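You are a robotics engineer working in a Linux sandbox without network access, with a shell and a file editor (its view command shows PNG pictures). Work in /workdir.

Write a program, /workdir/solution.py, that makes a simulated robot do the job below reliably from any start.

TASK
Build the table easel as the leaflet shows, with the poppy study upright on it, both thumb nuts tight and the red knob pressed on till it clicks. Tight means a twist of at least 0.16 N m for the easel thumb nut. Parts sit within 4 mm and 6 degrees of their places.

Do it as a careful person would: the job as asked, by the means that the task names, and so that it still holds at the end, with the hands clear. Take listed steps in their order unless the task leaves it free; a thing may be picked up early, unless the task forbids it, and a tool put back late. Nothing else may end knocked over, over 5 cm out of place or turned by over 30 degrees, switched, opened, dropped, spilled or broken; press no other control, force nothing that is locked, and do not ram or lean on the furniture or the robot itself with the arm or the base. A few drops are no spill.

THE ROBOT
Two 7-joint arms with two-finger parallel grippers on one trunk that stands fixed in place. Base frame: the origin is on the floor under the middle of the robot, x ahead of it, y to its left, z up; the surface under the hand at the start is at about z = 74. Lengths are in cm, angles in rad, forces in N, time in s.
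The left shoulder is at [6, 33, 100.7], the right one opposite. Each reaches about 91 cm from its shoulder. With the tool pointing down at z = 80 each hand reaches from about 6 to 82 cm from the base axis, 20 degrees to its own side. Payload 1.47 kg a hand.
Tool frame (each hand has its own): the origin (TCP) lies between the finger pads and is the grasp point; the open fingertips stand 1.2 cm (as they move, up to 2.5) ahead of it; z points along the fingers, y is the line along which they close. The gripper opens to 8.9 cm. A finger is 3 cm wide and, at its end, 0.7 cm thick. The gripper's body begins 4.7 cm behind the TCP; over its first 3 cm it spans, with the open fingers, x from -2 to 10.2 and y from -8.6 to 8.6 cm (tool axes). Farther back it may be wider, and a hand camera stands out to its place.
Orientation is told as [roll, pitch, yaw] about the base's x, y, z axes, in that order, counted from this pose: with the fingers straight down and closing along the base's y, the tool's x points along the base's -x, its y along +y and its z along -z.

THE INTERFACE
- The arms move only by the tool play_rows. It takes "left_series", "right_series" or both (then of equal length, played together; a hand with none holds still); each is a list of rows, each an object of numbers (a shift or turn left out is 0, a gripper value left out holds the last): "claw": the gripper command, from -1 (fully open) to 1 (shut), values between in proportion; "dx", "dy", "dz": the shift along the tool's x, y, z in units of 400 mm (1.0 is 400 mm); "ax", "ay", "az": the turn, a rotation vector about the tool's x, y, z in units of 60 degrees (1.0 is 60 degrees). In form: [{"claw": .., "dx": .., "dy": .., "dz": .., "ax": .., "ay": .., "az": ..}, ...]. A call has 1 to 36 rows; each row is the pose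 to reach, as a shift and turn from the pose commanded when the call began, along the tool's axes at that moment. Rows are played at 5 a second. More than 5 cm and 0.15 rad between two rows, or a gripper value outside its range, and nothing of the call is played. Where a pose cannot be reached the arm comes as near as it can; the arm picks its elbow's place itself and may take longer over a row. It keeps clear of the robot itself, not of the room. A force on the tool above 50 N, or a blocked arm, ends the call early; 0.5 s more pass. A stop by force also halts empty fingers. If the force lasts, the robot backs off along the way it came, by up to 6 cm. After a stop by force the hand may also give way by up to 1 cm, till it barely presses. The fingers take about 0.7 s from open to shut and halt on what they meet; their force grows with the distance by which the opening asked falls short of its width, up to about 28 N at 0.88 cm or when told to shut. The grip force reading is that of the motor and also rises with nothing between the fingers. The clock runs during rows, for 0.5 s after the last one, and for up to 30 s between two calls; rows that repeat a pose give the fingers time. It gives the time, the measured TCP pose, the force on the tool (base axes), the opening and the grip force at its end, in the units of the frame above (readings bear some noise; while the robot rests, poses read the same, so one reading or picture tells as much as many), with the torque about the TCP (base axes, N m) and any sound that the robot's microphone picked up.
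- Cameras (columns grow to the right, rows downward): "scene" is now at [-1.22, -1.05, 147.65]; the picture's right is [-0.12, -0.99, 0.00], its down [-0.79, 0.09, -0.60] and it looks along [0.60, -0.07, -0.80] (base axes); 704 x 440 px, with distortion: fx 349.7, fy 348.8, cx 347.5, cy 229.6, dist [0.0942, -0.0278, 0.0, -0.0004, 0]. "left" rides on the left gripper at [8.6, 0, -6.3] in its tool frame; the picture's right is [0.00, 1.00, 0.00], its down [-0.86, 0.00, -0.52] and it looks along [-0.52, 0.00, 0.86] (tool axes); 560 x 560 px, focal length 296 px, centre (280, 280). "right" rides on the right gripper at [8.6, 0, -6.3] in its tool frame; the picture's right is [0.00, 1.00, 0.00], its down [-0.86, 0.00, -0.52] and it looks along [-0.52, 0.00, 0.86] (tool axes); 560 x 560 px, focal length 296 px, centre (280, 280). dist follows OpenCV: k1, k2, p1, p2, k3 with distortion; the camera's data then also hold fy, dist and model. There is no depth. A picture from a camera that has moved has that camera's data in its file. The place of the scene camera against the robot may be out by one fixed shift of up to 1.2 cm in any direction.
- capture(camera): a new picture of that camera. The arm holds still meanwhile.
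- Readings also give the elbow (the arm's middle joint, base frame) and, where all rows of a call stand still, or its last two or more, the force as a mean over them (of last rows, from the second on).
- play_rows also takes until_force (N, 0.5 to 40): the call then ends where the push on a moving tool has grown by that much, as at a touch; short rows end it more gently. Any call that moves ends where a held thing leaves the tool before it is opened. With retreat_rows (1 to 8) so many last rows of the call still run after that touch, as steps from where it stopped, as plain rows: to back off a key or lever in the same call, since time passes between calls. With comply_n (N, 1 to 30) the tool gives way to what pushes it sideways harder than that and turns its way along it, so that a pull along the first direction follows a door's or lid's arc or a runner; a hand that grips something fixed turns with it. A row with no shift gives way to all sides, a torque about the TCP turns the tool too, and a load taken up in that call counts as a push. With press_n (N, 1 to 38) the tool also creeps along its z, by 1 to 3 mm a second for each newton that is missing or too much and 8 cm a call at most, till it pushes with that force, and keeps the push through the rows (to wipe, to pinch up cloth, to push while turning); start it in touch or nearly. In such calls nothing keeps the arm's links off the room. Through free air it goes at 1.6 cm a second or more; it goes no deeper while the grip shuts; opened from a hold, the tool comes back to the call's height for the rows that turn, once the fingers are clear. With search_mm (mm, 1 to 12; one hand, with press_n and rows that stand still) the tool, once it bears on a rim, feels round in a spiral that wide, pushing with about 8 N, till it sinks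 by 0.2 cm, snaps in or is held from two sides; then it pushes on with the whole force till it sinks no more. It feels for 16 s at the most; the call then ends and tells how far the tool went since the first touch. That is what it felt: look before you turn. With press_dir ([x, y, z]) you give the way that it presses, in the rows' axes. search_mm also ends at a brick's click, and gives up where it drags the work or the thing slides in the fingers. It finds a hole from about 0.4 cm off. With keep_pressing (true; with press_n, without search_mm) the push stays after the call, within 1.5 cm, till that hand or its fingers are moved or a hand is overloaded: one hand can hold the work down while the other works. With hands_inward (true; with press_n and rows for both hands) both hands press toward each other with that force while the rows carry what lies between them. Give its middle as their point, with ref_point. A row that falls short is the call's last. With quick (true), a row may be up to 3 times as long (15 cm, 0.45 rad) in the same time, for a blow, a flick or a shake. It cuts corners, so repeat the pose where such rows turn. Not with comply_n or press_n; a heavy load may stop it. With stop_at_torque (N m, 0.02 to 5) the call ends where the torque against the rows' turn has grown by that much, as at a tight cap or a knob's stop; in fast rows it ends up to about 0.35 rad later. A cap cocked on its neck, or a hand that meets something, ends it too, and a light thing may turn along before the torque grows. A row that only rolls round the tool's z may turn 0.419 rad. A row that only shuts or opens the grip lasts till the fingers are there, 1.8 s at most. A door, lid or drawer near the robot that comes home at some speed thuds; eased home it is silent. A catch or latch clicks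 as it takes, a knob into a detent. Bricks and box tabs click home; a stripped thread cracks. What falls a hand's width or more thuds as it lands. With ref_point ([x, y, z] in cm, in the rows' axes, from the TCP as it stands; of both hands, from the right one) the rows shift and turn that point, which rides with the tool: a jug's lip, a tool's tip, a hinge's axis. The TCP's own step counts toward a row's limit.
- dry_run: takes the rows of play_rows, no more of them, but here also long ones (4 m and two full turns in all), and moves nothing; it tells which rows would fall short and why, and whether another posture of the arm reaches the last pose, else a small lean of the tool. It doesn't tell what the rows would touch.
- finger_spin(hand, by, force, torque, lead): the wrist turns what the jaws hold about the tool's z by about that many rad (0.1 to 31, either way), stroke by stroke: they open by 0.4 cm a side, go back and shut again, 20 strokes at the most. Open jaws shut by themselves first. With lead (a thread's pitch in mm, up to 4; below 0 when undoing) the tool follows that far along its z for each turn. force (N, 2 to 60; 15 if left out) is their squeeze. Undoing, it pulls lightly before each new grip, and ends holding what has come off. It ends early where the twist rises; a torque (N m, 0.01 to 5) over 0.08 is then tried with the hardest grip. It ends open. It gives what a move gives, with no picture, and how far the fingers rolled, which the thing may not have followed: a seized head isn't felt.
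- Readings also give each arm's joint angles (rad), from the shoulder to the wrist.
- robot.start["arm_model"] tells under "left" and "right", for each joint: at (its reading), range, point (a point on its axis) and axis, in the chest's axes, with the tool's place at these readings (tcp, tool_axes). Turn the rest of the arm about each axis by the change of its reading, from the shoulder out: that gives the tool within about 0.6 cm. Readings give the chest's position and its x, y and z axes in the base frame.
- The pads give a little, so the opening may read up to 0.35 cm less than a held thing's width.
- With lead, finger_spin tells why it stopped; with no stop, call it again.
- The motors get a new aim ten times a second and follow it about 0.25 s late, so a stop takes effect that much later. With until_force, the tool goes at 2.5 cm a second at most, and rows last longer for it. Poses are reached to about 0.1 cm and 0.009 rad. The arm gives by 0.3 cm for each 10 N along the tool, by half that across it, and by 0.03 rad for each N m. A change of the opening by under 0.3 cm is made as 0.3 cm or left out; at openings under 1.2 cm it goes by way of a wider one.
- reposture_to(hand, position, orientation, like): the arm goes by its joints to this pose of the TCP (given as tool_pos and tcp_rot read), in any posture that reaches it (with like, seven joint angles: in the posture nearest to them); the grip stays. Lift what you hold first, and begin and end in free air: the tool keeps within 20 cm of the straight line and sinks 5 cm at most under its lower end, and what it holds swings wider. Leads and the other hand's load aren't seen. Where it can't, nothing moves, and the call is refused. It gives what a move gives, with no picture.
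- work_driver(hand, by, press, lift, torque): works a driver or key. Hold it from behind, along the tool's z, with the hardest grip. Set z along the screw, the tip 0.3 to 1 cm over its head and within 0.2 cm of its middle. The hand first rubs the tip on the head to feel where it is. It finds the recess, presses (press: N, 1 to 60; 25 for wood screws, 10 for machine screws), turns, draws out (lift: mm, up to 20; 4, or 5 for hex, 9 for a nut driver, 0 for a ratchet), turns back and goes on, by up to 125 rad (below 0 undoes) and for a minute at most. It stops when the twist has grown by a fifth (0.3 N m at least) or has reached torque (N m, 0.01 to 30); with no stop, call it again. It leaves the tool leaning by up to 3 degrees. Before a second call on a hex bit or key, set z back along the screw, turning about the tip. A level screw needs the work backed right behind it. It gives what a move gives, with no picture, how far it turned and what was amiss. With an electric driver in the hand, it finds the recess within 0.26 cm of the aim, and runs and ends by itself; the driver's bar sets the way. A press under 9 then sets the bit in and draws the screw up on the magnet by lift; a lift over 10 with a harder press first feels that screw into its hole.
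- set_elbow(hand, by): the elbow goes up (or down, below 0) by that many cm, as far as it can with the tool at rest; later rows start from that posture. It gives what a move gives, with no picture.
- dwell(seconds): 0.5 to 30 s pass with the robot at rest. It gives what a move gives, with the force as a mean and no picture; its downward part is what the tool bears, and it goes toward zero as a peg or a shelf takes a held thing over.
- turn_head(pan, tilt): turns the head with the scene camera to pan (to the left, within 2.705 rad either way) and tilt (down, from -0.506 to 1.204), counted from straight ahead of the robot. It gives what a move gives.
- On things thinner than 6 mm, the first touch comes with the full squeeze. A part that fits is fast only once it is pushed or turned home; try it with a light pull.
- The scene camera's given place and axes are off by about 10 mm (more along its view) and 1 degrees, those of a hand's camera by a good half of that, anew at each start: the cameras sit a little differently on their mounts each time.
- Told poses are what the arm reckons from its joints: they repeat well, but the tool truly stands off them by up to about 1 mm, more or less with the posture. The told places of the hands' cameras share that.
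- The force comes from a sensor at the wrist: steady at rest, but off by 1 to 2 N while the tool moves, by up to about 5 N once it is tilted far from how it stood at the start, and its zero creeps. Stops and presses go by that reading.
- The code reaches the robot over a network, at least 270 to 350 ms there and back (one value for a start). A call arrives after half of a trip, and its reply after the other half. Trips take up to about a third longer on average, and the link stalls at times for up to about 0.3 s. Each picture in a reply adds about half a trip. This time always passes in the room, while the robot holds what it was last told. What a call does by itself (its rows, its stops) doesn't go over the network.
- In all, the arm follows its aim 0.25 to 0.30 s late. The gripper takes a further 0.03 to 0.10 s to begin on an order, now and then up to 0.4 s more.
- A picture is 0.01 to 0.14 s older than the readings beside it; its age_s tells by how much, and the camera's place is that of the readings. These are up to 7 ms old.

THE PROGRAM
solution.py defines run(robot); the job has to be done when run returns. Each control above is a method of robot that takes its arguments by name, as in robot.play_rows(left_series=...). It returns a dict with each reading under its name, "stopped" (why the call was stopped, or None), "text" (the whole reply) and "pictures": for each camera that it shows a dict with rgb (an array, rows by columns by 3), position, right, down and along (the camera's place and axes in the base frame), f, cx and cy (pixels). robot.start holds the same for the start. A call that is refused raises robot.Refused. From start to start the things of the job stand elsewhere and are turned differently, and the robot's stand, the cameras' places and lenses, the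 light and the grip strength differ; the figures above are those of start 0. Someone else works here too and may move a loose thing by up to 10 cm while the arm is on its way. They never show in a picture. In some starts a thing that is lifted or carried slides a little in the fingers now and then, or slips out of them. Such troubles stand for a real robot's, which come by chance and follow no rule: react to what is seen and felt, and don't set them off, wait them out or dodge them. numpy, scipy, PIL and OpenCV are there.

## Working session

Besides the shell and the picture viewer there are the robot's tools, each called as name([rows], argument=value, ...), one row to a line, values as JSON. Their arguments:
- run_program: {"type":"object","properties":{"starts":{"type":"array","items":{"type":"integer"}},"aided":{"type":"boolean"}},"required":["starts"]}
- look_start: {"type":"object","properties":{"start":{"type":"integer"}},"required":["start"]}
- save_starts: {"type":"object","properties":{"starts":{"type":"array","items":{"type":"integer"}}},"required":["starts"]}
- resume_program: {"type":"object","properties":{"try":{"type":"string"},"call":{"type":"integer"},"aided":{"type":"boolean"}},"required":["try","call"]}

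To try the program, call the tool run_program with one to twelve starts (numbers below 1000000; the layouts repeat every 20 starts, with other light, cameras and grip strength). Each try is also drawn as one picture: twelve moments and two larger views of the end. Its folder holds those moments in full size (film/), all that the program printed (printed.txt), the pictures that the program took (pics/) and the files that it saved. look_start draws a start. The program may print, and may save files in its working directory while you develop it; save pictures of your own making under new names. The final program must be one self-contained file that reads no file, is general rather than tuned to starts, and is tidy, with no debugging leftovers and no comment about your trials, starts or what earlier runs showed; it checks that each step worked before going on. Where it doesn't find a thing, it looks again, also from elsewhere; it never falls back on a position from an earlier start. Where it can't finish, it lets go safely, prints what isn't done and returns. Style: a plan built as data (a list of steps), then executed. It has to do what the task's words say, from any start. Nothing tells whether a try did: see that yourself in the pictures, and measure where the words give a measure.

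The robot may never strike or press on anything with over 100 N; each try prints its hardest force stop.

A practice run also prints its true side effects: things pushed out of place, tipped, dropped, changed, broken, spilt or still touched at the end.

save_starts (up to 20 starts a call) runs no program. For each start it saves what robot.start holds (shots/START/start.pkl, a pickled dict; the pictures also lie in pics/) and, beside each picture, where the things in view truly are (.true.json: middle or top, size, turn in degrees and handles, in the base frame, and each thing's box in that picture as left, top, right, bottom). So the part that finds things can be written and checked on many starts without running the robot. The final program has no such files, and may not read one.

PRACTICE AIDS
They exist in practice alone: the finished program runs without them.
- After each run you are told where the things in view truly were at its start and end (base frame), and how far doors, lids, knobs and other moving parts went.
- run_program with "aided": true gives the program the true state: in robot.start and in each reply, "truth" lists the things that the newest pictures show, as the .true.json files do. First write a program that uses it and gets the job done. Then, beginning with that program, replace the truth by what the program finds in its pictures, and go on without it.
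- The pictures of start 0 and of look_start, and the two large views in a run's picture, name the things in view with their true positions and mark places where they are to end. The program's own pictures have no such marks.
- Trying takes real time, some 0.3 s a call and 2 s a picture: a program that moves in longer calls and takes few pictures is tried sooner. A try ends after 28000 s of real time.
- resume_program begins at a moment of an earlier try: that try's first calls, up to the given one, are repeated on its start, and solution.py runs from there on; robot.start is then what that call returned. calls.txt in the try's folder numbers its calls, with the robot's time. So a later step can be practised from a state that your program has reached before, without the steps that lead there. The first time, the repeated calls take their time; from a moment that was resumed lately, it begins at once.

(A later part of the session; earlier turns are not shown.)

```bash
cd /workdir; cat src/i_handle.py
```

```text
# ---------------------------------------------------------------------------- handling parts

class Handler(Mover):
    """Finds loose parts, takes them up and sets them down."""
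    ABOVE = pose(0.35 * Z)    # a part is planned to be set down so much higher than it will be
    work_room = Boxes()       # where parts are better not set down

    def look(self, *arms):
        return [arm.capture(self.other(arm)) for arm in arms]

    def overview(self, arm, spots):
        """Pictures from above; each spot is the camera's position and the hand's yaw and lean."""
        views = []
        for position, yaw, lean in spots:
            T = pose(axes=DOWN) @ turn(Z, yaw) @ turn(Y, lean)
            tools = np.array([shift(*(position - (T @ CAMERA)[:3, 3]))
                              @ T @ turn(Z, slack) for slack in (0, 0.4, -0.4)])
            q, costs = self.postures(arm, tools, self.obstacles(arm))
            costs[arm.hand(WIDE_OPEN).gaps(tools, self.obstacles(arm)) < 2] = np.inf
            best = np.argmin(costs + (0, 1, 1))
            if costs[best] < np.inf and self.attempt_travel(arm, tools[best], q[best]):
                views += self.look(arm)
        return views

    def survey(self, aside=0.0):
        """Pictures of the whole table from both hands."""
        views = []
        for arm, y, side in zip(self.arms, (14, -30), (1, -1)):
            views += self.overview(arm, [((31, y + aside, 116), 0, 0.25),
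                                         ((44, y - aside, 116), side * PI / 2, 0.25),
                                         ((60, y + aside, 116), PI, 0.54)])
        return views

    def views_round(self, point):
        """Pictures of a place on the table from three sides, by an empty hand."""
        arm = min(self.arms, key=lambda arm: 100 * bool(arm.load)
                  + np.linalg.norm(point + 4 * Y - arm.linkage.shoulder))
        tall = any(np.linalg.norm((t.T[:3, 3] - point)[:2]) < 25 for t in self.scene.riders())
        height, out = 41 if tall else 32, (point - arm.linkage.shoulder) * (1, 1, 0)
        middle = arm.linkage.shoulder * (1, 1, 0) + unit(out) * np.clip(np.linalg.norm(out), 32, 58)
        bearing, spots = -np.arctan2(out[1], out[0]), []
        for swing, lean in ((PI, 0.54), (PI / 2, 0.3), (-PI / 2, 0.3)):
            side = (pose(axes=DOWN) @ turn(Z, bearing + swing))[:3, 0]
            spots.append((middle + (TABLE + height) * Z + side * (0.54 - lean) * height,
                          bearing + swing, lean))
        return self.overview(arm, spots)

    def take_stock(self):
        """Calibrates the cameras and finds everything, looking again for what is missing."""
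        scene, views = self.scene, []
        for aside in (0, 9, -9):
            views += self.survey(aside)
            if not scene.base.guess and scene.calibrate(views):
                for arm in self.arms[::-1]:
                    x, y = scene.base.T[:2, 3]
                    views += self.overview(arm, [((min(x - 3, 62), y, 106), PI, 0.54)])
                scene.calibrate(views)
            if scene.base.guess:
                scene.chart_table(views)
                scene.take_stock(views, ANYHOW if aside < 0 else AS_USUAL)
                scene.refine(views)
                scene.chart_table(views)
            LOG("missing", [t.kind.name for t in scene.things if not t.guess])
            if len(scene.known()) == len(scene.things):
                return
        raise Trouble("not found: " + ", ".join(t.kind.name for t in scene.things if not t.guess))

    def relocate(self, thing, near):
        """Looks for a thing that is not where it was thought to be, and checks the others too."""
        scene, views = self.scene, self.look(*self.arms)
        for more, least in ((list, 0.8), (lambda: self.views_round(near), scene.SURE - 0.05),
                            (self.survey, 0.6), (lambda: self.survey(9), 0.5)):
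            views += more()
            if scene.find(thing, views, ON_ANY_SIDE if more is list else ANYHOW, least):
                LOG("found again:", thing.kind.name, thing.T[:3, 3], thing.T[2, :3], thing.level)
                return scene.review(views, [thing]) if more is not list else None
        raise Trouble(f"the {thing.kind.name} cannot be found")

    # ---- taking up

    def wishes(self, kind, below=np.inf):
        """The pairs of arm and grip for a kind of part, with their costs, up to some cost."""
        return {(arm, grip): grip.cost
                for arm in self.arms for grip in kind.grips if grip.cost < below}

    def picks(self, thing, wishes, gone=()):
        """Stances for taking a thing where it is, if some others were gone. A grip that has
        failed on it costs more."""
        parts = [thing.T @ T for T in thing.kind.turns]
        found = self.stances(wishes, parts, thing.exit, self.scene.boxes([thing, *gone]))
        for stance in found:
            stance.cost += thing.misses[stance.arm, stance.grip]
        return sorted(found, key=lambda stance: stance.cost)

    def grasp(self, thing, stance):
        """Closes the hand on a thing. If a look shows it elsewhere, it is only found again."""
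        arm, grip = stance.arm, stance.grip
        opening = grip.width + 2 * grip.play
        LOG("grasp", thing.kind.name, arm.side, thing.kind.grips.index(grip), round(stance.cost, 2), stance.T[:3, 3])
        self.travel(arm, stance.hover, stance.q, stance.sweep(), opening)
        if not self.scene.confirms(self.look(arm), thing) and not thing.carrier:
            self.relocate(thing, thing.T[:3, 3])
            return False
        part = thing.T @ thing.kind.turns[stance.tag]
        if thing.kind.axis is not None:
            part = pose(part[:3, 3], aligned(stance.T @ inv(grip.T), part, thing.kind.axis))
        goal = part @ grip.T
        LOG("off by", gap(goal, stance.T))
        if (gap(goal, stance.T) > np.array([1.0, 0.2])).any():
            return False
        way = stance.hover[:3, 3] - stance.T[:3, 3]
        sides = hand_boxes(opening + 2).at(along(goal, way, [0.35, 0.6]))
        near = 1 if sides.touch(self.scene.boxes([thing]), 0.5) or not thing.level else 0.6
        arm.move(pose(near * way) @ goal, opening=opening)
        arm.move(goal, step=0.5, until_force=5)
        if gap(goal, arm.tool)[0] < 0.3 and self.still_there(arm, thing):
            if grip.dip:
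                arm.move(goal @ shift(0, 0, grip.dip), step=0.07, until_force=2)
            arm.set_fingers(0)
            if -0.5 < arm.opening - grip.width < 0.3:
                thing.set(inv(arm.tool) @ part, arm, shift(0, 0, finger_reach(grip.width) - 0.7))
                arm.load, arm.grip, arm.clicked = thing, grip, False
                return True
            arm.set_fingers(opening)
        LOG("missed")
        thing.misses[arm, grip] += 1
        arm.move(pose(way) @ goal)
        if thing.misses.total() % 2 == 0 and not thing.carrier:
            self.scene.find(thing, self.views_round(thing.T[:3, 3]), ANYHOW, 0.6)
        return False

    def still_there(self, arm, thing):
        """Whether a last look from between the open fingers leaves no doubt about the thing."""
        seen, nudge = self.scene.sightings(thing, self.look(arm)), Guess(cm=0.1, rad=0.01)
        seen[0].chain = seen[0].chain + [nudge]
        fit(seen, [nudge])
        LOG("still there", len(seen[0]), support(seen), SHOW([seen[0].view], seen))
        return len(seen[0]) < 40 or support(seen) > 0.45

    def take(self, thing, stance):
        """Grasps and lifts a thing, and sees how it sits in the fingers."""
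        arm, way = stance.arm, thing.exit
        if not self.grasp(thing, stance):
            return False
        arm.move(pose(unit(way)) @ arm.aim, pose(way) @ arm.aim)
        self.check_load(arm)
        return True

    def check_load(self, arm, *others, earlier=()):
        """Measures the held thing anew, with any things that it is to meet; gives the sightings
        of those."""
        if not arm.holds():
            raise Trouble(f"the {arm.load.kind.name} is no longer in the fingers")
        views = self.look(arm, self.other(arm)) if others else self.look(arm)
        _, *seen = self.scene.measure(views, [arm.load, *others], earlier)
        guess = arm.load.guess
        LOG("in hand", to_twist(inv(guess.nominal) @ guess.T))
        if (gap(guess.nominal, guess.T) > np.array([0.25, 0.04])).any():
            guess.settle((1, 0, 1, 0, 1, 0))
        for thing, sightings in zip(others, seen):
            if in_view(sightings) and support(sightings) < 0.45:
                raise Trouble(f"the {thing.kind.name} is not where it was")
        return sum(seen, [])

    # ---- setting down

    def held(self, arm):
        """The grip that the hand has on its load, as last seen."""
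        return Grip(inv(arm.load.local), arm.grip.width, 0, arm.grip.play)

    def let_go(self, arm):
        arm.load, arm.engaged = None, False
        arm.set_fingers(min(arm.grip.width + 2 * arm.grip.play, WIDE_OPEN))
        self.withdraw(arm, 1.5)

    def set_down(self, arm, stance):
        """Carries the load to a stance over the table and leaves it there."""
        thing = arm.load
        self.travel(arm, stance.hover, stance.q, stance.sweep())
        part = inv(self.ABOVE) @ stance.T @ inv(stance.grip.T)
        self.check_load(arm)
        goal = part @ inv(thing.local)
        arm.move(pose(0.7 * thing.LIFT) @ goal)
        if not arm.move(pose(0.8 * Z) @ goal, step=0.5, until_force=5):
            raise Trouble(f"something is in the way of the {thing.kind.name}")
        arm.move(pose(-0.3 * Z) @ goal, step=0.12, until_force=2.5)
        thing.set(part)
        thing.misses.clear()
        self.let_go(arm)

    def spots(self, thing, keep_out, rest):
        """Free places for a thing in holders and on the table, the likeliest to serve first."""
        scene, kind = self.scene, thing.kind
        x, y = np.mgrid[scene.near_edge + 3:78:3, -51:40:3].reshape(2, -1)
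        points = np.column_stack([x, y, np.full(len(x), TABLE)])
        reach = np.min([np.linalg.norm((points - arm.linkage.shoulder)[:, :2], axis=1)
                        for arm in self.arms], 0)
        cost = (0.03 * np.linalg.norm(points - thing.T[:3, 3], axis=1) + ((reach - 46) / 14) ** 2
                + 2 * np.exp((scene.near_edge - x) / 7))
        yaws = [0] if kind.stands_round(rest) else np.arange(12) * PI / 6
        places = np.array([pose(p) @ turn(Z, yaw) for p in points for yaw in yaws])
        poses, body = places @ rest, kind.shape.body
        gaps = np.minimum(body.gaps(poses, scene.boxes([thing])), body.gaps(poses, keep_out) + 1.0)
        a, b, _ = abs(body.at(rest).corners()).max((0, 1)) + 2
        floor = np.mgrid[-a:a:int(2 * a) * 1j, -b:b:int(2 * b) * 1j, 0:1].reshape(3, -1)
        cells = Chart.cells((places[:, :3, :3] @ floor + places[:, :3, 3:]).transpose(0, 2, 1))
        cells = np.clip(cells, 0, np.array(Chart.SIZE) - 1)
        free = scene.bare[cells[..., 0], cells[..., 1]].all(1) & (gaps > 1.3)
        cost = np.repeat(cost, len(yaws)) + 0.5 * (3 - gaps) + self.random.uniform(0, 0.6, len(poses))
        order = np.argsort(cost + 3 * (body.gaps(poses, self.work_room) < 0))
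        others = [t.T[:3, 3] for t in scene.known([thing]) if t.kind is kind]
        slots = [T for T in scene.slots(kind) if all(np.linalg.norm(T[:3, 3] - p) > 1.5 for p in others)]
        return slots + list(poses[order[free[order]]])

    def putting(self, thing, nows, laters, keep_out):
        """A stance, if there is one, for setting a thing down with one of the wishes in nows, such
        that one of those in laters can take it up again. If none of nows can set it down the
        usual way up, it is laid on a side from which another grip can."""
        kind, turns, things = thing.kind, thing.kind.turns, self.scene.boxes([thing])
        size, rests = 24 if len(turns) < 8 else 4, kind.rests[:1]
        if not kind.suited(nows, rests[0]):
            laters = kind.suited(self.wishes(kind), rests[0])
            rests = [rest for rest in kind.rests if kind.suited(nows, rest) and kind.suited(laters, rest)]
        for rest in rests:
            spots = self.spots(thing, keep_out, rest)
            for first in range(0, min(len(spots), 16 * size), size):
                parts = np.array([T @ spin for T in spots[first:first + size] for spin in turns])
                puts, again = self.stances(nows, self.ABOVE @ parts, thing.LIFT, things), {}
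                for s in self.stances(laters, parts, thing.LIFT, things)[::-1] if puts else []:
                    again[s.tag // len(turns)] = s.cost + laters[s.arm, s.grip]
                options = [(s.cost + nows[s.arm, s.grip] + again[s.tag // len(turns)], s)
                           for s in puts if s.tag // len(turns) in again]
                if options:
                    return min(options, key=lambda option: option[0])[1]
        return None

    def hand_over(self, arm):
        """Passes the load to the other hand, in the air and in a grip fit for building."""
        thing, taker, obstacles = arm.load, self.other(arm), self.obstacles(arm)
        holder = hand_boxes(arm.opening + 2 * arm.grip.play).at(along(SAME, -Z, (0, 3)))
        parts = [pose((40, 0, 116), R) @ pose(-thing.kind.middle)
                 for R in Rotation.from_quat(self.random.normal(size=(80, 4))).as_matrix()]
        tools, options = parts @ inv(thing.local), []
        q, costs = self.postures(arm, tools, obstacles)
        costs[arm.hand().gaps(tools, obstacles + self.trunk) < 3] = np.inf
        for grip, (tag, spin) in itertools.product(thing.kind.grips, enumerate(thing.kind.turns)):
            sweep = hand_boxes(grip.width + 2 * grip.play).at(spin @ along(grip.T, -grip.T[:3, 2], (0, 3, 7)))
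            if grip.cost < SPARE and len(options) < 300 and not sweep.at(thing.local).touch(holder, 0.3):
                goals = parts @ spin @ grip.T
                hovers = goals @ shift(0, 0, -7)
                postures, total = self.postures(taker, hovers, obstacles)
                total += costs + grip.cost
                total[sweep.gaps(parts, obstacles + self.trunk) < 2] = np.inf
                options += [(k, Stance(taker, grip, goals[k], hovers[k], postures[k], total[k], tag))
                            for k in np.flatnonzero(total < np.inf)]
        for k, stance in sorted(options, key=lambda option: option[1].cost):
            links = arm.linkage.links(q[k][None]), taker.linkage.links(stance.q[None])
            if not (stance.sweep().touch(links[0], 2.5) or links[1].touch(holder.at(tools[k]), 2.5)):
                LOG("hand over", thing.kind.name)
                self.travel(arm, tools[k], q[k])
                arm.engaged = True
                if not self.grasp(thing, stance):
                    break
                return self.let_go(arm)
        raise Trouble(f"the {thing.kind.name} can be neither set down nor handed over")

    def set_aside(self, arm, laters, keep_out=Boxes()):
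        """Sets the load down where one of the wishes in laters, or else any, can take it again."""
        thing = arm.load
        for holder in (arm, self.other(arm)):
            if holder is not arm:
                self.hand_over(arm)
            for wishes in (laters, self.wishes(thing.kind)):
                stance = self.putting(thing, {(holder, self.held(holder)): 0}, wishes, keep_out)
                if stance:
                    return self.set_down(holder, stance)
        raise Trouble(f"there is no free place for the {thing.kind.name}")

    def shift_thing(self, thing, laters, keep_out=Boxes(), waiting=()):
        """Moves a loose thing to a place from which one of the wishes in laters can take it. Loose
        parts that hem it in go first, but not those that are themselves waiting for it."""
        waiting, wishes = [thing, *waiting], self.wishes(thing.kind)
        for _ in range(5):
            picks = {(s.arm, s.grip): s for s in self.picks(thing, wishes)[::-1]}
            if not picks:
                hemmed = self.picks(thing, wishes, set(self.scene.movable()) - set(waiting))
                if not hemmed:
                    raise Trouble(f"no hand can get at the {thing.kind.name}")
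                self.clear(hemmed[0].sweep().grown(1.2), waiting)
                continue
            nows = {wish: s.cost for wish, s in sorted(picks.items(), key=lambda p: p[1].cost)[:8]}
            put = self.putting(thing, nows, laters, keep_out)
            pick = picks[(put.arm, put.grip) if put else next(iter(nows))]
            if self.take(thing, pick):
                found = put and self.stances([(put.arm, self.held(put.arm))], put.T @ inv(put.grip.T),
                                             thing.LIFT, self.scene.boxes([thing]))
                if found:
                    return self.set_down(pick.arm, found[0])
                return self.set_aside(pick.arm, laters, keep_out)
        raise Trouble(f"the {thing.kind.name} could not be taken up")

    def empty_hand(self, arm):
        if arm.load:
            self.set_aside(arm, self.wishes(arm.load.kind, 0.5))

    def clear(self, boxes, waiting=()):
        """Moves the loose parts that lie within the boxes to places outside them."""
        for thing in self.scene.movable():
            if thing not in waiting and thing.shape.hull.at(thing.T).touch(boxes):
                LOG("clearing", thing.kind.name)
                self.shift_thing(thing, self.wishes(thing.kind, 0.5), boxes.grown(0.5), waiting)
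```

```bash
cd /workdir; sed -n 1,330p src/j_build.py
```

```text
# ---------------------------------------------------------------------------- the plan

@dataclass(eq=False)
class Step:
    """One step of the leaflet.

    seat: the part's pose on the base. approach: where it comes from, in the base's axes.
    gates: the holes or posts that it meets on the way, each as a list of (point on the part,
    name of an earlier step, point on that step's part). finish: the Builder method that brings it
    home through the last gate. way: its direction of travel, in its own axes. beyond: how far past
    its seat it is pushed to make sure that it bears; below 0 it is let go that much short of it.
    peek: a place beside the first gate from which the part hides nothing. otherwise: another way
    to the same end.
    """
    name: str
    kind: str
    seat: np.ndarray = None
    approach: tuple = ()
    gates: tuple = ()
    finish: str = "push_home"
    way: tuple = (0, 0, -1)
    beyond: float = 0.4
    peek: tuple = ()
    otherwise: "Step" = None


FOOT = 0.8           # height of the feet of everything that stands in the base
THREAD_PITCH = 1.0   # mm
NUT_TORQUE = 0.22    # N m, with a margin over the 0.16 that counts as tight
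O = (0, 0, 0)
SIDES = (("right", 7.5), ("left", -7.5))


def pin_step(side, x, face, otherwise=None):
    """A pin that goes into an upright from the front (face -1) or from the back (face 1)."""
    return Step(f"{side} pin", "pin", shift(x, 2, FOOT + 5.6) @ HALF_TURN[face > 0],
                (0, 6.4 * face, 0), [[((0, 2.6, 0), f"{side} upright", (0, 0.8 * face, 5.63))]],
                way=(0, 1, 0), beyond=0, otherwise=otherwise)


PLAN = [
    Step("base", "base"),
    *(Step(f"{side} upright", "upright", shift(x, 2, FOOT), (0, 0, 5.2),
           [[(O, "base", (x, 2, 2.8))]]) for side, x in SIDES),
    *(Step(f"{side} brace", "brace", shift(x, 4.825, FOOT), (0, 1.8, 5),
           [[((0, 0.225, 0), "base", (x, 5.05, 2.8))]]) for side, x in SIDES),
    *(pin_step(side, x, -1, pin_step(side, x, 1)) for side, x in SIDES),
    Step("ledge", "ledge", shift(0, 1.05, FOOT + 6), (0, 0, 16),
         [[((x, 0.95, 0), f"{side} upright", (0, 0, 17.3)) for side, x in SIDES]],
         beyond=-1.5, peek=(0, -3.5, 3.6)),
    Step("mast", "mast", shift(0, 2, FOOT), (0, 0, 10.7),
         [[(O, "ledge", (0, 0.95, 1.4))], [(O, "base", (0, 2, 2.8))]]),
    Step("cross rail", "rail", shift(0, 2, FOOT + 17.3), (0, 0, 9.3),
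         [[(O, "mast", (0, 0, 23.6))],
          [((x, 0, 0), f"{side} upright", (0, 0, 19.7)) for side, x in SIDES]], peek=(0, -3, 2)),
    *(Step(f"{side} washer", "washer", shift(x, 2, FOOT + 18.5), (0, 0, 4),
           [[(O, f"{side} upright", (0, 0, 19.7))]], beyond=-0.45) for side, x in SIDES),
    *(Step(f"{side} thumb nut", "nut", shift(x, 2, FOOT + 18.8), (0, 0, 4),
           [[(O, f"{side} upright", (0, 0, 19.7))]], "screw_down") for side, x in SIDES),
    Step("poppy study", "study", shift(0, -0.62, FOOT + 7.42) @ turn(X, -0.08), (0, -2, 4),
         [[(O, "ledge", (0, -1.65, 2.2))]]),
    Step("top clamp", "clamp", shift(0, 1.5, FOOT + 20.5), (0, 0, 6.2),
         [[((0, 0.5, 0.6), "mast", (0, 0, 23.6))]]),
    Step("red knob", "knob", shift(0, 2, FOOT + 23.6), (0, 0, 3.6),
         [[(O, "mast", (0, 0, 24.4))]], "click_on"),
    Step("water pot", "pot", shift(-7, -5, FOOT), (0, -1, 5), [[(O, "base", (-7, -5, 2.8))]]),
    Step("brush beaker", "beaker", shift(7, -5, FOOT), (0, -1, 5), [[(O, "base", (7, -5, 2.8))]]),
]


# ---------------------------------------------------------------------------- building

def flat(x, y, yaw):
    """A pose on the table, or an array of them."""
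    T = np.tile(SAME, np.shape(x) + (1, 1))
    T[..., :3, :3] = Rotation.from_rotvec(np.multiply.outer(yaw, Z)).as_matrix()
    T[..., 0, 3], T[..., 1, 3], T[..., 2, 3] = x, y, TABLE
    return T


class Thrust:
    """A held part on its way through a gate. Depths count from the gate's mouth."""
    STANDOFF = -0.45
    INSIDE = 0.35

    def __init__(self, arm, at_gate, way):
        self.arm, self.at_gate, self.way = arm, at_gate, way

    def depth(self, tool=None):
        return ((self.arm.tool if tool is None else tool) - self.at_gate)[:3, 3] @ self.way

    def past(self, depth):
        return self.depth() > depth or self.arm.clicked

    def at(self, depth, line):
        """The tool's pose at a depth, on the line through another pose."""
        return pose((depth - self.depth(line)) * self.way) @ line

    def push(self, depth, force, step=0.1, line=None):
        """Goes on to a depth, on its own line or another, unless the push grows by force."""
        line = self.arm.aim if line is None else line
        self.arm.move(self.at(self.depth(), line), self.at(depth, line), step=step, until_force=force)
        LOG("pushed", round(self.depth(), 2), "of", round(depth, 2))
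        return self.depth()

    def probe(self, depth, enough, force, radii, line, step=0.1):
        """Backs off and pushes again, on lines round the given one, till it gets deep enough."""
        side = unit(np.cross(self.way, (1, 2, 3)))
        for radius in radii:
            for angle in np.linspace(0, 2 * PI, int(45 * radius) + 1, endpoint=False):
                if self.past(enough):
                    return
                self.arm.move(self.at(self.depth() - 0.3, self.arm.aim))
                self.push(depth, force, step, pose(radius * moved(turn(self.way, angle), side)) @ line)

    def enter(self, rubbing):
        """Gets the part in. If the rim stops it, it rubs or hops round till it finds the hole."""
        if 0.1 < self.push(0.6, 3, line=self.at_gate) < 0.5:
            self.push(0.7, 4)
        if not rubbing:
            self.probe(0.6, self.INSIDE, 3, (0.12, 0.24), self.at_gate)
        elif not self.past(self.INSIDE):
            self.arm.press(self.way, 8, search_mm=3)
            LOG("felt", self.arm.tool[:3, 3] - self.at_gate[:3, 3])
        return self.past(self.INSIDE)

    def slide(self, depth, enough, force, step=0.1):
        """Pushes on to a depth. A part that binds too soon is pushed harder if the table backs
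        that, and then eased this way and that."""
        if not self.past(depth - 0.05):
            self.push(depth, force, step)
        if not self.past(enough):
            self.push(depth, force * (1 + abs(self.way[2])), step)
        self.probe(depth, enough, force, [0.08], self.arm.aim, step)
        return self.past(enough - 0.3)


class Builder(Handler):
    """Carries out the steps of the plan."""
    WORK_ROOM = Boxes.of(((-16, -20, 0), (16, 14, 9)))

    def __init__(self, robot):
        super().__init__(robot, Scene())
        self.built = {}
        self.site = None

    # ---- the base is turned side-on to the robot, so that one hand has each of its faces

    def base_tracks(self, goals):
        """Ways for the base to the goals, as rows of (x, y, yaw), each with a cost."""
        T = self.scene.base.T
        start, share = np.r_[T[:2, 3], yaw_of(T)], np.linspace(0, 1, 9)[1:, None]
        for goal in goals:
            for dx, dy, turned in [(None, None, 0.5), (0, 5, 0), (0, -5, 0)] + list(
                    itertools.product((-8, -4), (-4, 0, 4), (0, 0.3))):
                via = (start + goal) / 2 if dx is None else start + (dx, dy, turned * (goal - start)[2])
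                length = np.linalg.norm((via - start)[:2]) + np.linalg.norm((goal - via)[:2])
                yield (0.05 * length + 0.3 * (dx is not None),
                       np.vstack([start + share * (via - start), via + share * (goal - via)]))

    def best_tracks(self, goals):
        """For each goal the way that disturbs the fewest parts and no fixture, and its cost."""
        scene, base = self.scene, self.scene.base
        costs, tracks = map(np.array, zip(*self.base_tracks(goals)))
        swept = base.shape.hull.at(flat(*tracks.reshape(-1, 3).T))
        for thing in scene.known([base] + scene.riders()):
            boxes = thing.shape.body.at(thing.T)
            now = base.shape.hull.at(base.T).clearance(boxes)[0]
            gaps = swept.clearance(boxes, 2).reshape(len(tracks), -1)
            costs += (gaps.min(1) < min(1.0, now - 0.2)) * (3 if thing in scene.movable() else 100)
        overhang = scene.near_edge - (swept.middle - swept.extent())[:, 0].reshape(len(tracks), -1)
        costs += 100 * (overhang[:, -1] > -0.5)
        best = costs.reshape(len(goals), -1).argmin(1) + np.arange(len(goals)) * len(costs) // len(goals)
        return tracks[best], costs[best]

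    def rehearse(self, site):
        """How awkward the steps would be for the arms with the base at a site."""
        scene, base, costs = self.scene, flat(*site), []
        gone, built = scene.movable() + [scene.base], scene.base.shape.hull.at(base)
        for step in PLAN[1:]:
            gone = gone + scene.every(step.kind)
            costs.append(self.easiest(step, base, scene.boxes(gone) + built)[0])
            built += KINDS[step.kind].shape.hull.at(base @ step.seat)
        LOG("rehearsed", site, round(sum(costs), 1), np.round(costs, 1))
        return sum(costs)

    def choose_site(self):
        """A place for the base at which the hands can do every step."""
        sites = np.array(list(itertools.product(np.arange(44, 60, 2.5), np.arange(-16, 9, 3.0),
                                                (-0.3, -0.15, 0, 0.15, 0.3))))
        costs = self.best_tracks(sites)[1]
        promise, tried = costs + (((sites - (51, -6, 0)) / (6, 7, 0.25)) ** 2).sum(1), []
        while promise.min() < 100 and len(tried) < (4 if min(tried, default=[50])[0] < 50 else 14):
            k = promise.argmin()
            tried.append((costs[k] + self.rehearse(sites[k]), k))
            promise += 4 * np.exp(-(((sites - sites[k]) / (3, 3.5, 0.18)) ** 2).sum(1))
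        if not tried:
            raise Trouble("there is no room to turn the base")
        return sites[min(tried)[1]]

    def drag(self, track):
        """Drags the base along as much of the track as one grip allows."""
        base, options = self.scene.base, []
        obstacles = self.scene.room() + self.scene.boxes([base] + self.scene.riders())
        for stance in self.picks(base, self.wishes(base.kind)):
            linkage, tools = stance.arm.linkage, track @ stance.grip.T
            hand = hand_boxes(stance.grip.width + 2 * stance.grip.play)
            gaps = hand.gaps(tools, obstacles)
            q, count = linkage.follow(stance.q[None], stance.T[None])[0], 0
            for tool, room in zip(tools, gaps):
                q, reached = linkage.follow(q, tool[None], 5)
                if (not reached[0] or room < 0.4 or linkage.strain(q)[0][0] > 2
                        or linkage.links(q).touch(obstacles, 1.5)):
                    break
                count += 1
            options.append((stance.cost - 5 * count / len(track), count, stance))
        _, count, stance = min([o for o in options if o[1]] or [(0, 0, None)], key=lambda o: o[0])
        if not count:
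            raise Trouble("no hand can get at the base")
        arm = stance.arm
        swept = hand_boxes(WIDE_OPEN).at(track[:count] @ stance.grip.T)
        if self.other(arm).boxes().touch(swept.grown(12)):
            self.retire(self.other(arm), swept.grown(6))
        if self.grasp(base, stance):
            LOG("drag", count, "of", len(track))
            try:
                lifted = [pose(0.12 * Z) @ T @ inv(base.local) for T in track[:count]]
                arm.play(arm.path(pose(0.12 * Z) @ arm.aim, *lifted, step=1.8)
                         + [pose(-0.12 * Z) @ lifted[-1]])
            finally:
                T = arm.tool @ inv(stance.grip.T)
                base.set(flat(*T[:2, 3], yaw_of(T)))
                self.let_go(arm)
            arm.move(pose(base.LIFT / 2) @ arm.aim)
            self.spread(arm)
            if not self.scene.confirms(self.look(arm), base):
                self.relocate(base, base.T[:3, 3])

    def place_base(self):
        """Brings the base to its site, or back there if it has strayed far."""
        base = self.scene.base
        if self.site is None:
            self.site = self.choose_site()
            self.work_room = self.WORK_ROOM.at(flat(*self.site))
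        for _ in range(7):
            if (gap(base.T, flat(*self.site)) < np.array((3, 0.2) if self.built else (1.2, 0.08))).all():
                base.seat, self.built["base"] = SAME, base
                return
            for arm in self.arms:
                self.empty_hand(arm)
            tracks, costs = self.best_tracks([self.site])
            LOG("base track", costs[0], tracks[0][[7, 15]])
            if costs[0] > 100:
                self.site = None
                raise Trouble("the base's way is blocked")
            self.clear(base.shape.hull.grown(0.75).at(flat(*tracks[0].T)))
            self.drag(flat(*tracks[0].T))
        raise Trouble("the base could not be turned")

    # ---- fetching a part

    def seatings(self, step, wishes, base, things):
        """Stances for putting a part in its place. An arm that reaches round to the other arm's
        side of the easel leaves that little room to watch from."""
        seat = base @ step.seat @ pose(min(step.beyond, 0) * np.array(step.way))
        found = self.stances(wishes, [seat @ T for T in KINDS[step.kind].turns],
                             base[:3, :3] @ step.approach, things)
        for s in found:
            wrist = moved(s.T, -22 * Z) - seat[:3, 3]
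            s.cost += 0.15 * max(-wrist[1] * np.sign(s.arm.linkage.shoulder[1]), 0)
        return sorted(found, key=lambda stance: stance.cost)

    def easiest(self, step, base, things):
        """How awkward a step is, and the way of doing it that is least so. What comes from a
        holder has to go in as it is taken."""
        kind, options = KINDS[step.kind], []
        wishes = self.wishes(kind, SPARE)
        if self.scene.slots(kind):
            wishes = {(s.arm, s.grip) for thing in self.scene.loose() if thing.kind is kind
                      for s in self.picks(thing, wishes)} or wishes
        for way in filter(None, (step, step.otherwise)):
            found = self.seatings(way, wishes, base, things)
            options.append((found[0].cost + (way is not step) if found else 50, way))
        return min(options, key=lambda option: option[0])

    def fetch(self, step):
        """Gets the step's part into a hand so that it can be put in place; gives that stance."""
        scene, kind = self.scene, KINDS[step.kind]
        fitting = self.wishes(kind, SPARE)

        def seatings(wishes, without):
            return self.seatings(step, wishes, scene.base.T, scene.boxes(without))

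        for _ in range(9):
            for arm in self.arms:
                if arm.load and arm.load.kind is kind and arm.grip.cost < SPARE:
                    held = self.held(arm)
                    as_meant = (gap(held.T, arm.grip.T) < np.array([0.45, 0.1])).all()
                    for grip in [held] + [arm.grip] * bool(as_meant):
                        for stance in seatings([(arm, grip)], [arm.load]):
                            return stance
                self.empty_hand(arm)
            things = [t for t in scene.loose() if t.kind is kind]
            things = [t for t in things if not t.level] or things
            finals = {(s.arm, s.grip): s.cost for s in seatings(fitting, things[:1])[::-1]}
            if not finals:
                blocked = seatings(fitting, scene.movable())
                if not blocked:
                    raise Trouble("no hand reaches the place")
                self.clear(blocked[0].sweep().grown(1.2))
                continue
            options = [(s.cost + finals[s.arm, s.grip], thing, s)
                       for thing in things for s in self.picks(thing, finals)]
            if options:
                self.take(*min(options, key=lambda option: option[0])[1:])
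            else:
                LOG("relay", kind.name)
                self.shift_thing(things[0], finals)
        raise Trouble(f"no {kind.name} could be taken up in a way that serves")

    # ---- lining it up by sight

    def gate_pose(self, step, gate):
        """The pose in which the part just meets a gate: square to the base, or to two posts."""
        hosts = [self.built[name].T for _, name, _ in gate]
        own = np.array([point for point, _, _ in gate], float)
        theirs = np.array([moved(T, point) for T, (_, _, point) in zip(hosts, gate)])
        axes = (self.scene.base.T @ step.seat)[:3, :3]
        if len(gate) > 1:
            up = unit(np.mean(hosts, 0)[:3, 2])
```

```bash
cd /workdir; sed -n 330,600p src/j_build.py
```

```text
            up = unit(np.mean(hosts, 0)[:3, 2])
            back = unit(np.cross(up, theirs[0] - theirs[1]))
            axes = np.column_stack([np.cross(back, up), back, up])
        return pose(theirs.mean(0) - axes @ own.mean(0), axes)

    def hosts(self, gate):
        return list({self.built[name]: None for name in [n for _, n, _ in gate] + ["base"]})

    def blindness(self, tools, subjects, points, way):
        """How far, in cm, cameras on hands at these poses leave the part's place against its
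        hosts in doubt, across its way. Subjects are (shape, pose), the part first."""
        fixed = Boxes.join(shape.core.at(T) for shape, T in subjects) + self.scene.boxes(
            [arm.load for arm in self.arms if arm.load], "core")
        hands = Boxes.join(hand_boxes(opening).at(tool)[:-3] for tool, opening in tools)
        total = np.tile(np.eye(3) / 0.3 ** 2, (len(points), 1, 1))
        for tool, _ in tools:
            camera = tool @ CAMERA
            eye, known = camera[:3, 3], np.tile(np.eye(3), (2, len(points), 1, 1))
            for k, (shape, T) in enumerate(subjects):
                edge, tangents = shape.outline(moved(inv(T), eye), 0.03)
                edge, tangents = moved(T, edge), tangents @ T[:3, :3].T
                local = moved(inv(camera), edge)
                keep = (abs(local[:, :2]).max(1) < 0.85 * local[:, 2]) & ~(fixed + hands).hide(edge, eye)
                pull = unit(np.cross(tangents, edge - eye)) * 500 / np.linalg.norm(local, axis=1)[:, None]
                near = keep / (1 + (np.linalg.norm(edge - points[:, None], axis=2) / 3.5) ** 2)
                known[min(k, 1)] += np.einsum("pn,ni,nj->pij", near, pull, pull)
            depth = 0.012 * (points - eye)
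            total += np.linalg.inv(np.linalg.inv(known).sum(0) + depth[:, None] * depth[..., None])
        across = np.eye(3) - 0.9 * np.outer(way, way)
        return np.sqrt(np.einsum("ij,pji->p", across, np.linalg.inv(total)).max())

    def watch(self, step, gate, stance):
        """Brings the free hand's camera to where it best sees the part meet the gate."""
        arm, watcher = stance.arm, self.other(stance.arm)
        meeting = self.gate_pose(step, gate)
        way = meeting[:3, :3] @ step.way
        part = pose(Thrust.STANDOFF * way) @ meeting
        holder = part @ arm.load.kind.turns[stance.tag] @ inv(arm.load.local)
        points = moved(meeting, [point for point, _, _ in gate])
        subjects = [(arm.load.shape, part)] + [(host.shape, host.T) for host in self.hosts(gate)]
        taken = stance.sweep() + arm.boxes() + arm.load.shape.hull.at(part)
        spread = np.ptp(points, axis=0).max()

        def flaw(tool):
            return 40 * self.blindness([(holder, arm.opening), (tool, WIDE_OPEN)], subjects, points, way)

        if not self.take_viewpoint(watcher, points.mean(0), taken, flaw,
                                   reach=(14 + spread / 4, 24 + spread / 4)):
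            self.retire(watcher, taken)

    def line_up(self, step, gate, stance):
        """Brings the part to just before a gate and gives its thrust through that."""
        arm, thing, earlier = stance.arm, stance.arm.load, []
        own, spin = [point for point, _, _ in gate], inv(thing.kind.turns[stance.tag])
        if step.peek and gate is step.gates[0]:
            goal = self.gate_pose(step, gate) @ pose(step.peek) @ inv(thing.T @ spin) @ arm.tool
            arm.move(pose(max(goal[2, 3] - arm.aim[2, 3], 0) * Z) @ arm.aim, goal, step=2)
        for attempt in range(7):
            seen = self.check_load(arm, *self.hosts(gate), earlier=earlier)
            earlier = earlier or seen
            meeting, part = self.gate_pose(step, gate), thing.T @ spin
            thrust = Thrust(arm, meeting @ inv(part) @ arm.tool, meeting[:3, :3] @ step.way)
            off = moved(inv(meeting) @ part, own) - own
            aside = np.linalg.norm(np.cross(off, step.way), axis=1).max()
            LOG("line up", off.round(3).tolist(), to_twist(inv(meeting) @ part)[3:])
            if (aside < 0.11 + 0.02 * attempt and abs(thrust.depth() - thrust.STANDOFF) < 0.3
                    and gap(meeting, part)[1] < 0.025 + 0.005 * attempt):
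                return thrust
            if thrust.depth() > thrust.STANDOFF + 0.2:
                thrust.push(thrust.STANDOFF, 8, 0.5)
            thrust.push(thrust.STANDOFF, 6, 0.5, thrust.at_gate)
        raise Trouble(f"the {step.kind} cannot be lined up")

    # ---- bringing it home by feel

    def enter(self, step, gate, stance):
        """Gets the part into a gate and gives its thrust. Rubbing suits the firm base; the other
        parts stand loose and would be dragged along by it."""
        for attempt in range(3):
            thrust = self.line_up(step, gate, stance)
            if thrust.enter((gate[0][1] == "base") != (attempt == 1) and step.way[2] != 0):
                return thrust
            thrust.push(thrust.STANDOFF, 10, 0.3)
        raise Trouble(f"the {step.kind} does not go in")

    def push_home(self, step, stance):
        """Slides the part through its last gate to its seat."""
        point, name, host_point = step.gates[-1][0]
        travel = moved(step.seat, point) - moved(self.built[name].seat, host_point)
        home = travel @ step.seat[:3, :3] @ step.way + min(step.beyond, 0)
        thrust = self.enter(step, step.gates[-1], stance)
        if not ((home < thrust.depth() + 0.9 or thrust.slide(home - 0.5, home - 0.7, 5, 0.35))
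                and thrust.slide(home + max(step.beyond, 0), home - 0.25, 4)):
            raise Trouble(f"the {step.kind} is stuck on its way")
        LOG("left", home - thrust.depth())

    def screw_down(self, step, stance):
        """Sets the nut on its stud and turns it till it is tight."""
        arm, nut = stance.arm, stance.arm.load
        thrust = self.line_up(step, step.gates[-1], stance)
        thrust.push(0.7, 3, line=thrust.at_gate)
        for _ in range(4):
            arm.command("finger_spin", hand=arm.side, by=31, lead=THREAD_PITCH, torque=NUT_TORQUE)
            arm.aim = arm.tool
            LOG("SPIN", arm.tool[:3, 3], arm.reply.get("fingers rolled"), arm.reply.get("strokes"), arm.reply.get("heard"))
            if "torque asked for" in (arm.reply["stopped"] or ""):
                return
        nut.set(step.seat, self.scene.base, step.seat)
        self.let_go(arm)
        if self.examine(step, nut):
            raise Impasse("the nut does not get tight")
        raise Trouble("the nut did not catch on its thread")

    def click_on(self, step, stance):
        """Presses the knob on, harder each time, till it is heard to click."""
        thrust = self.enter(step, step.gates[-1], stance)
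        for force in (20, 30):
            if not stance.arm.clicked:
                thrust.push(2.2, force, 0.15)
                LOG("CLICK", stance.arm.tool[:3, 3], stance.arm.force, stance.arm.reply.get("heard"))
        if not stance.arm.clicked:
            raise Trouble("the knob does not click")

    def put_in(self, step):
        """Fetches the step's part, puts it in its place and lets go; gives the part."""
        if step.otherwise:
            step = self.easiest(step, self.scene.base.T, self.scene.boxes(self.scene.loose()))[1]
        stance = self.fetch(step)
        arm, thing = stance.arm, stance.arm.load
        LOG("seating", arm.side, round(stance.cost, 2), step.approach)
        self.travel(arm, stance.hover, stance.q, stance.sweep())
        arm.engaged = True
        try:
            for gate in step.gates[:-1]:
                self.watch(step, gate, stance)
                self.enter(step, gate, stance).slide(1.2, 0.9, 4)
            self.watch(step, step.gates[-1], stance)
            getattr(self, step.finish)(step, stance)
        except Trouble as trouble:
            LOG("TROUBLE in put_in", trouble)
            if not arm.load:
                raise
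            way = (self.scene.base.T @ step.seat)[:3, :3] @ step.way
            Thrust(arm, stance.hover, way).push(0, 15, 0.5)
            if self.still_holds(arm):
                raise
            finished = step.finish == "push_home"
        else:
            finished = True
        thing.set(step.seat, self.scene.base, step.seat)
        self.let_go(arm)
        self.spread(arm)
        if not self.examine(step, thing, finished):
            raise Trouble(f"the {step.kind} is not in its place")
        thing.seat, self.built[step.name] = step.seat, thing

    # ---- checking, and starting afresh

    def still_holds(self, arm):
        arm.play([arm.aim] * 3, 0)
        return arm.holds()

    def inspect(self, arm, thing):
        """A picture of a built-in part from a good place, if the arm can get to one."""
        base, middle = self.scene.base, moved(thing.T, thing.kind.middle)
        subjects = [(thing.shape, thing.T), (base.shape, base.T)]

        def flaw(tool):
            sight = unit((tool @ CAMERA)[:3, 3] - middle) @ thing.T[:3, :3]
            facing = max([sight @ normal for _, _, normal in thing.shape.marks], default=1)
            return (40 * self.blindness([(tool, WIDE_OPEN)], subjects, middle[None], 0 * Z)
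                    + 10 * (facing < 0.4))

        there = self.take_viewpoint(arm, middle, self.other(arm).boxes(), flaw)
        return self.look(arm) if there else []

    def check_base(self):
        """Finds the base anew unless both cameras' pictures agree with it; gives pictures."""
        base, views = self.scene.base, self.look(*self.arms)
        if not in_view(self.scene.sightings(base, views)) or self.scene.confirms(views, base):
            return views
        self.relocate(base, base.T[:3, 3])
        return self.look(*self.arms)

    def examine(self, step, thing, finished=True):
        """Tells whether a part that was let go at its seat sits there. If not, it counts as loose:
        where it was seen or, if it was not seen, in an unknown place."""
        scene, views, helpers = self.scene, self.check_base(), list(self.arms)
        while True:
            seen = scene.measure(views, [thing, scene.base])[0]
            share, home = support(seen), thing.kind.like(thing.local, step.seat, 0.4, 0.15)
            LOG("seated", step.name, to_twist(inv(step.seat) @ thing.local), "share", share, marked(seen), home)
            if share > 0.75 and home or not helpers:
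                break
            thing.guess.T = thing.guess.nominal
            views += self.inspect(helpers.pop(), thing)
        if share < 0.4 or share < 0.75 and marked(seen) < 0.3:
            thing.guess, thing.carrier = None, None
            return False
        if share < 0.65:
            thing.guess.T, home = thing.guess.nominal, True
        if not (home and finished):
            way = (scene.base.T @ step.seat)[:3, :3] @ step.way
            thing.set(thing.T, level=False)
            thing.exit = way * min(scene.base.T[:3, :3] @ step.approach @ way, -6)
        return home and finished

    def recover(self, thorough):
        """Backs both hands off and finds out where things are after a mishap."""
        scene, near = self.scene, self.scene.base.T[:3, 3]
        for arm in self.arms:
            if arm.load and not self.still_holds(arm):
                near = arm.load.T[:3, 3]
                arm.load.guess, arm.load.carrier, arm.load = None, None, None
            arm.engaged = False
            self.withdraw(arm, 1.5)
            self.spread(arm)
        self.check_base()
        for thing in scene.things:
            if not thing.guess:
                self.relocate(thing, near)
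        if thorough:
            scene.review(self.survey(), [])

    def do(self, step):
        """Carries out a step, starting it afresh after a mishap."""
        reasons = []
        while len(reasons) < 6:
            try:
                if reasons:
                    self.recover(thorough=reasons[-1] in reasons[:-1] or "stopped" in reasons[-1])
                self.place_base()
                if step.name not in self.built:
                    self.put_in(step)
                return
            except Trouble as trouble:
                LOG("TROUBLE", trouble)
                reasons.append(str(trouble))
        raise Impasse(reasons[-1])

    def stand_down(self):
        """Sets down what the hands still hold and takes them clear of the work."""
        for action, arm in itertools.product((self.empty_hand, self.retire), self.arms):
            arm.engaged = False
            with contextlib.suppress(Trouble):
                action(arm)


def run(robot):
    builder = Builder(robot)
    try:
        builder.take_stock()
        for step in PLAN:
            builder.do(step)
    except (Trouble, Impasse) as reason:
        print(f"Stopped: {reason}.")
    builder.stand_down()
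    undone = [step.name for step in PLAN if step.name not in builder.built]
    print(f"Not done: {', '.join(undone)}." if undone else "The easel is built.")
```

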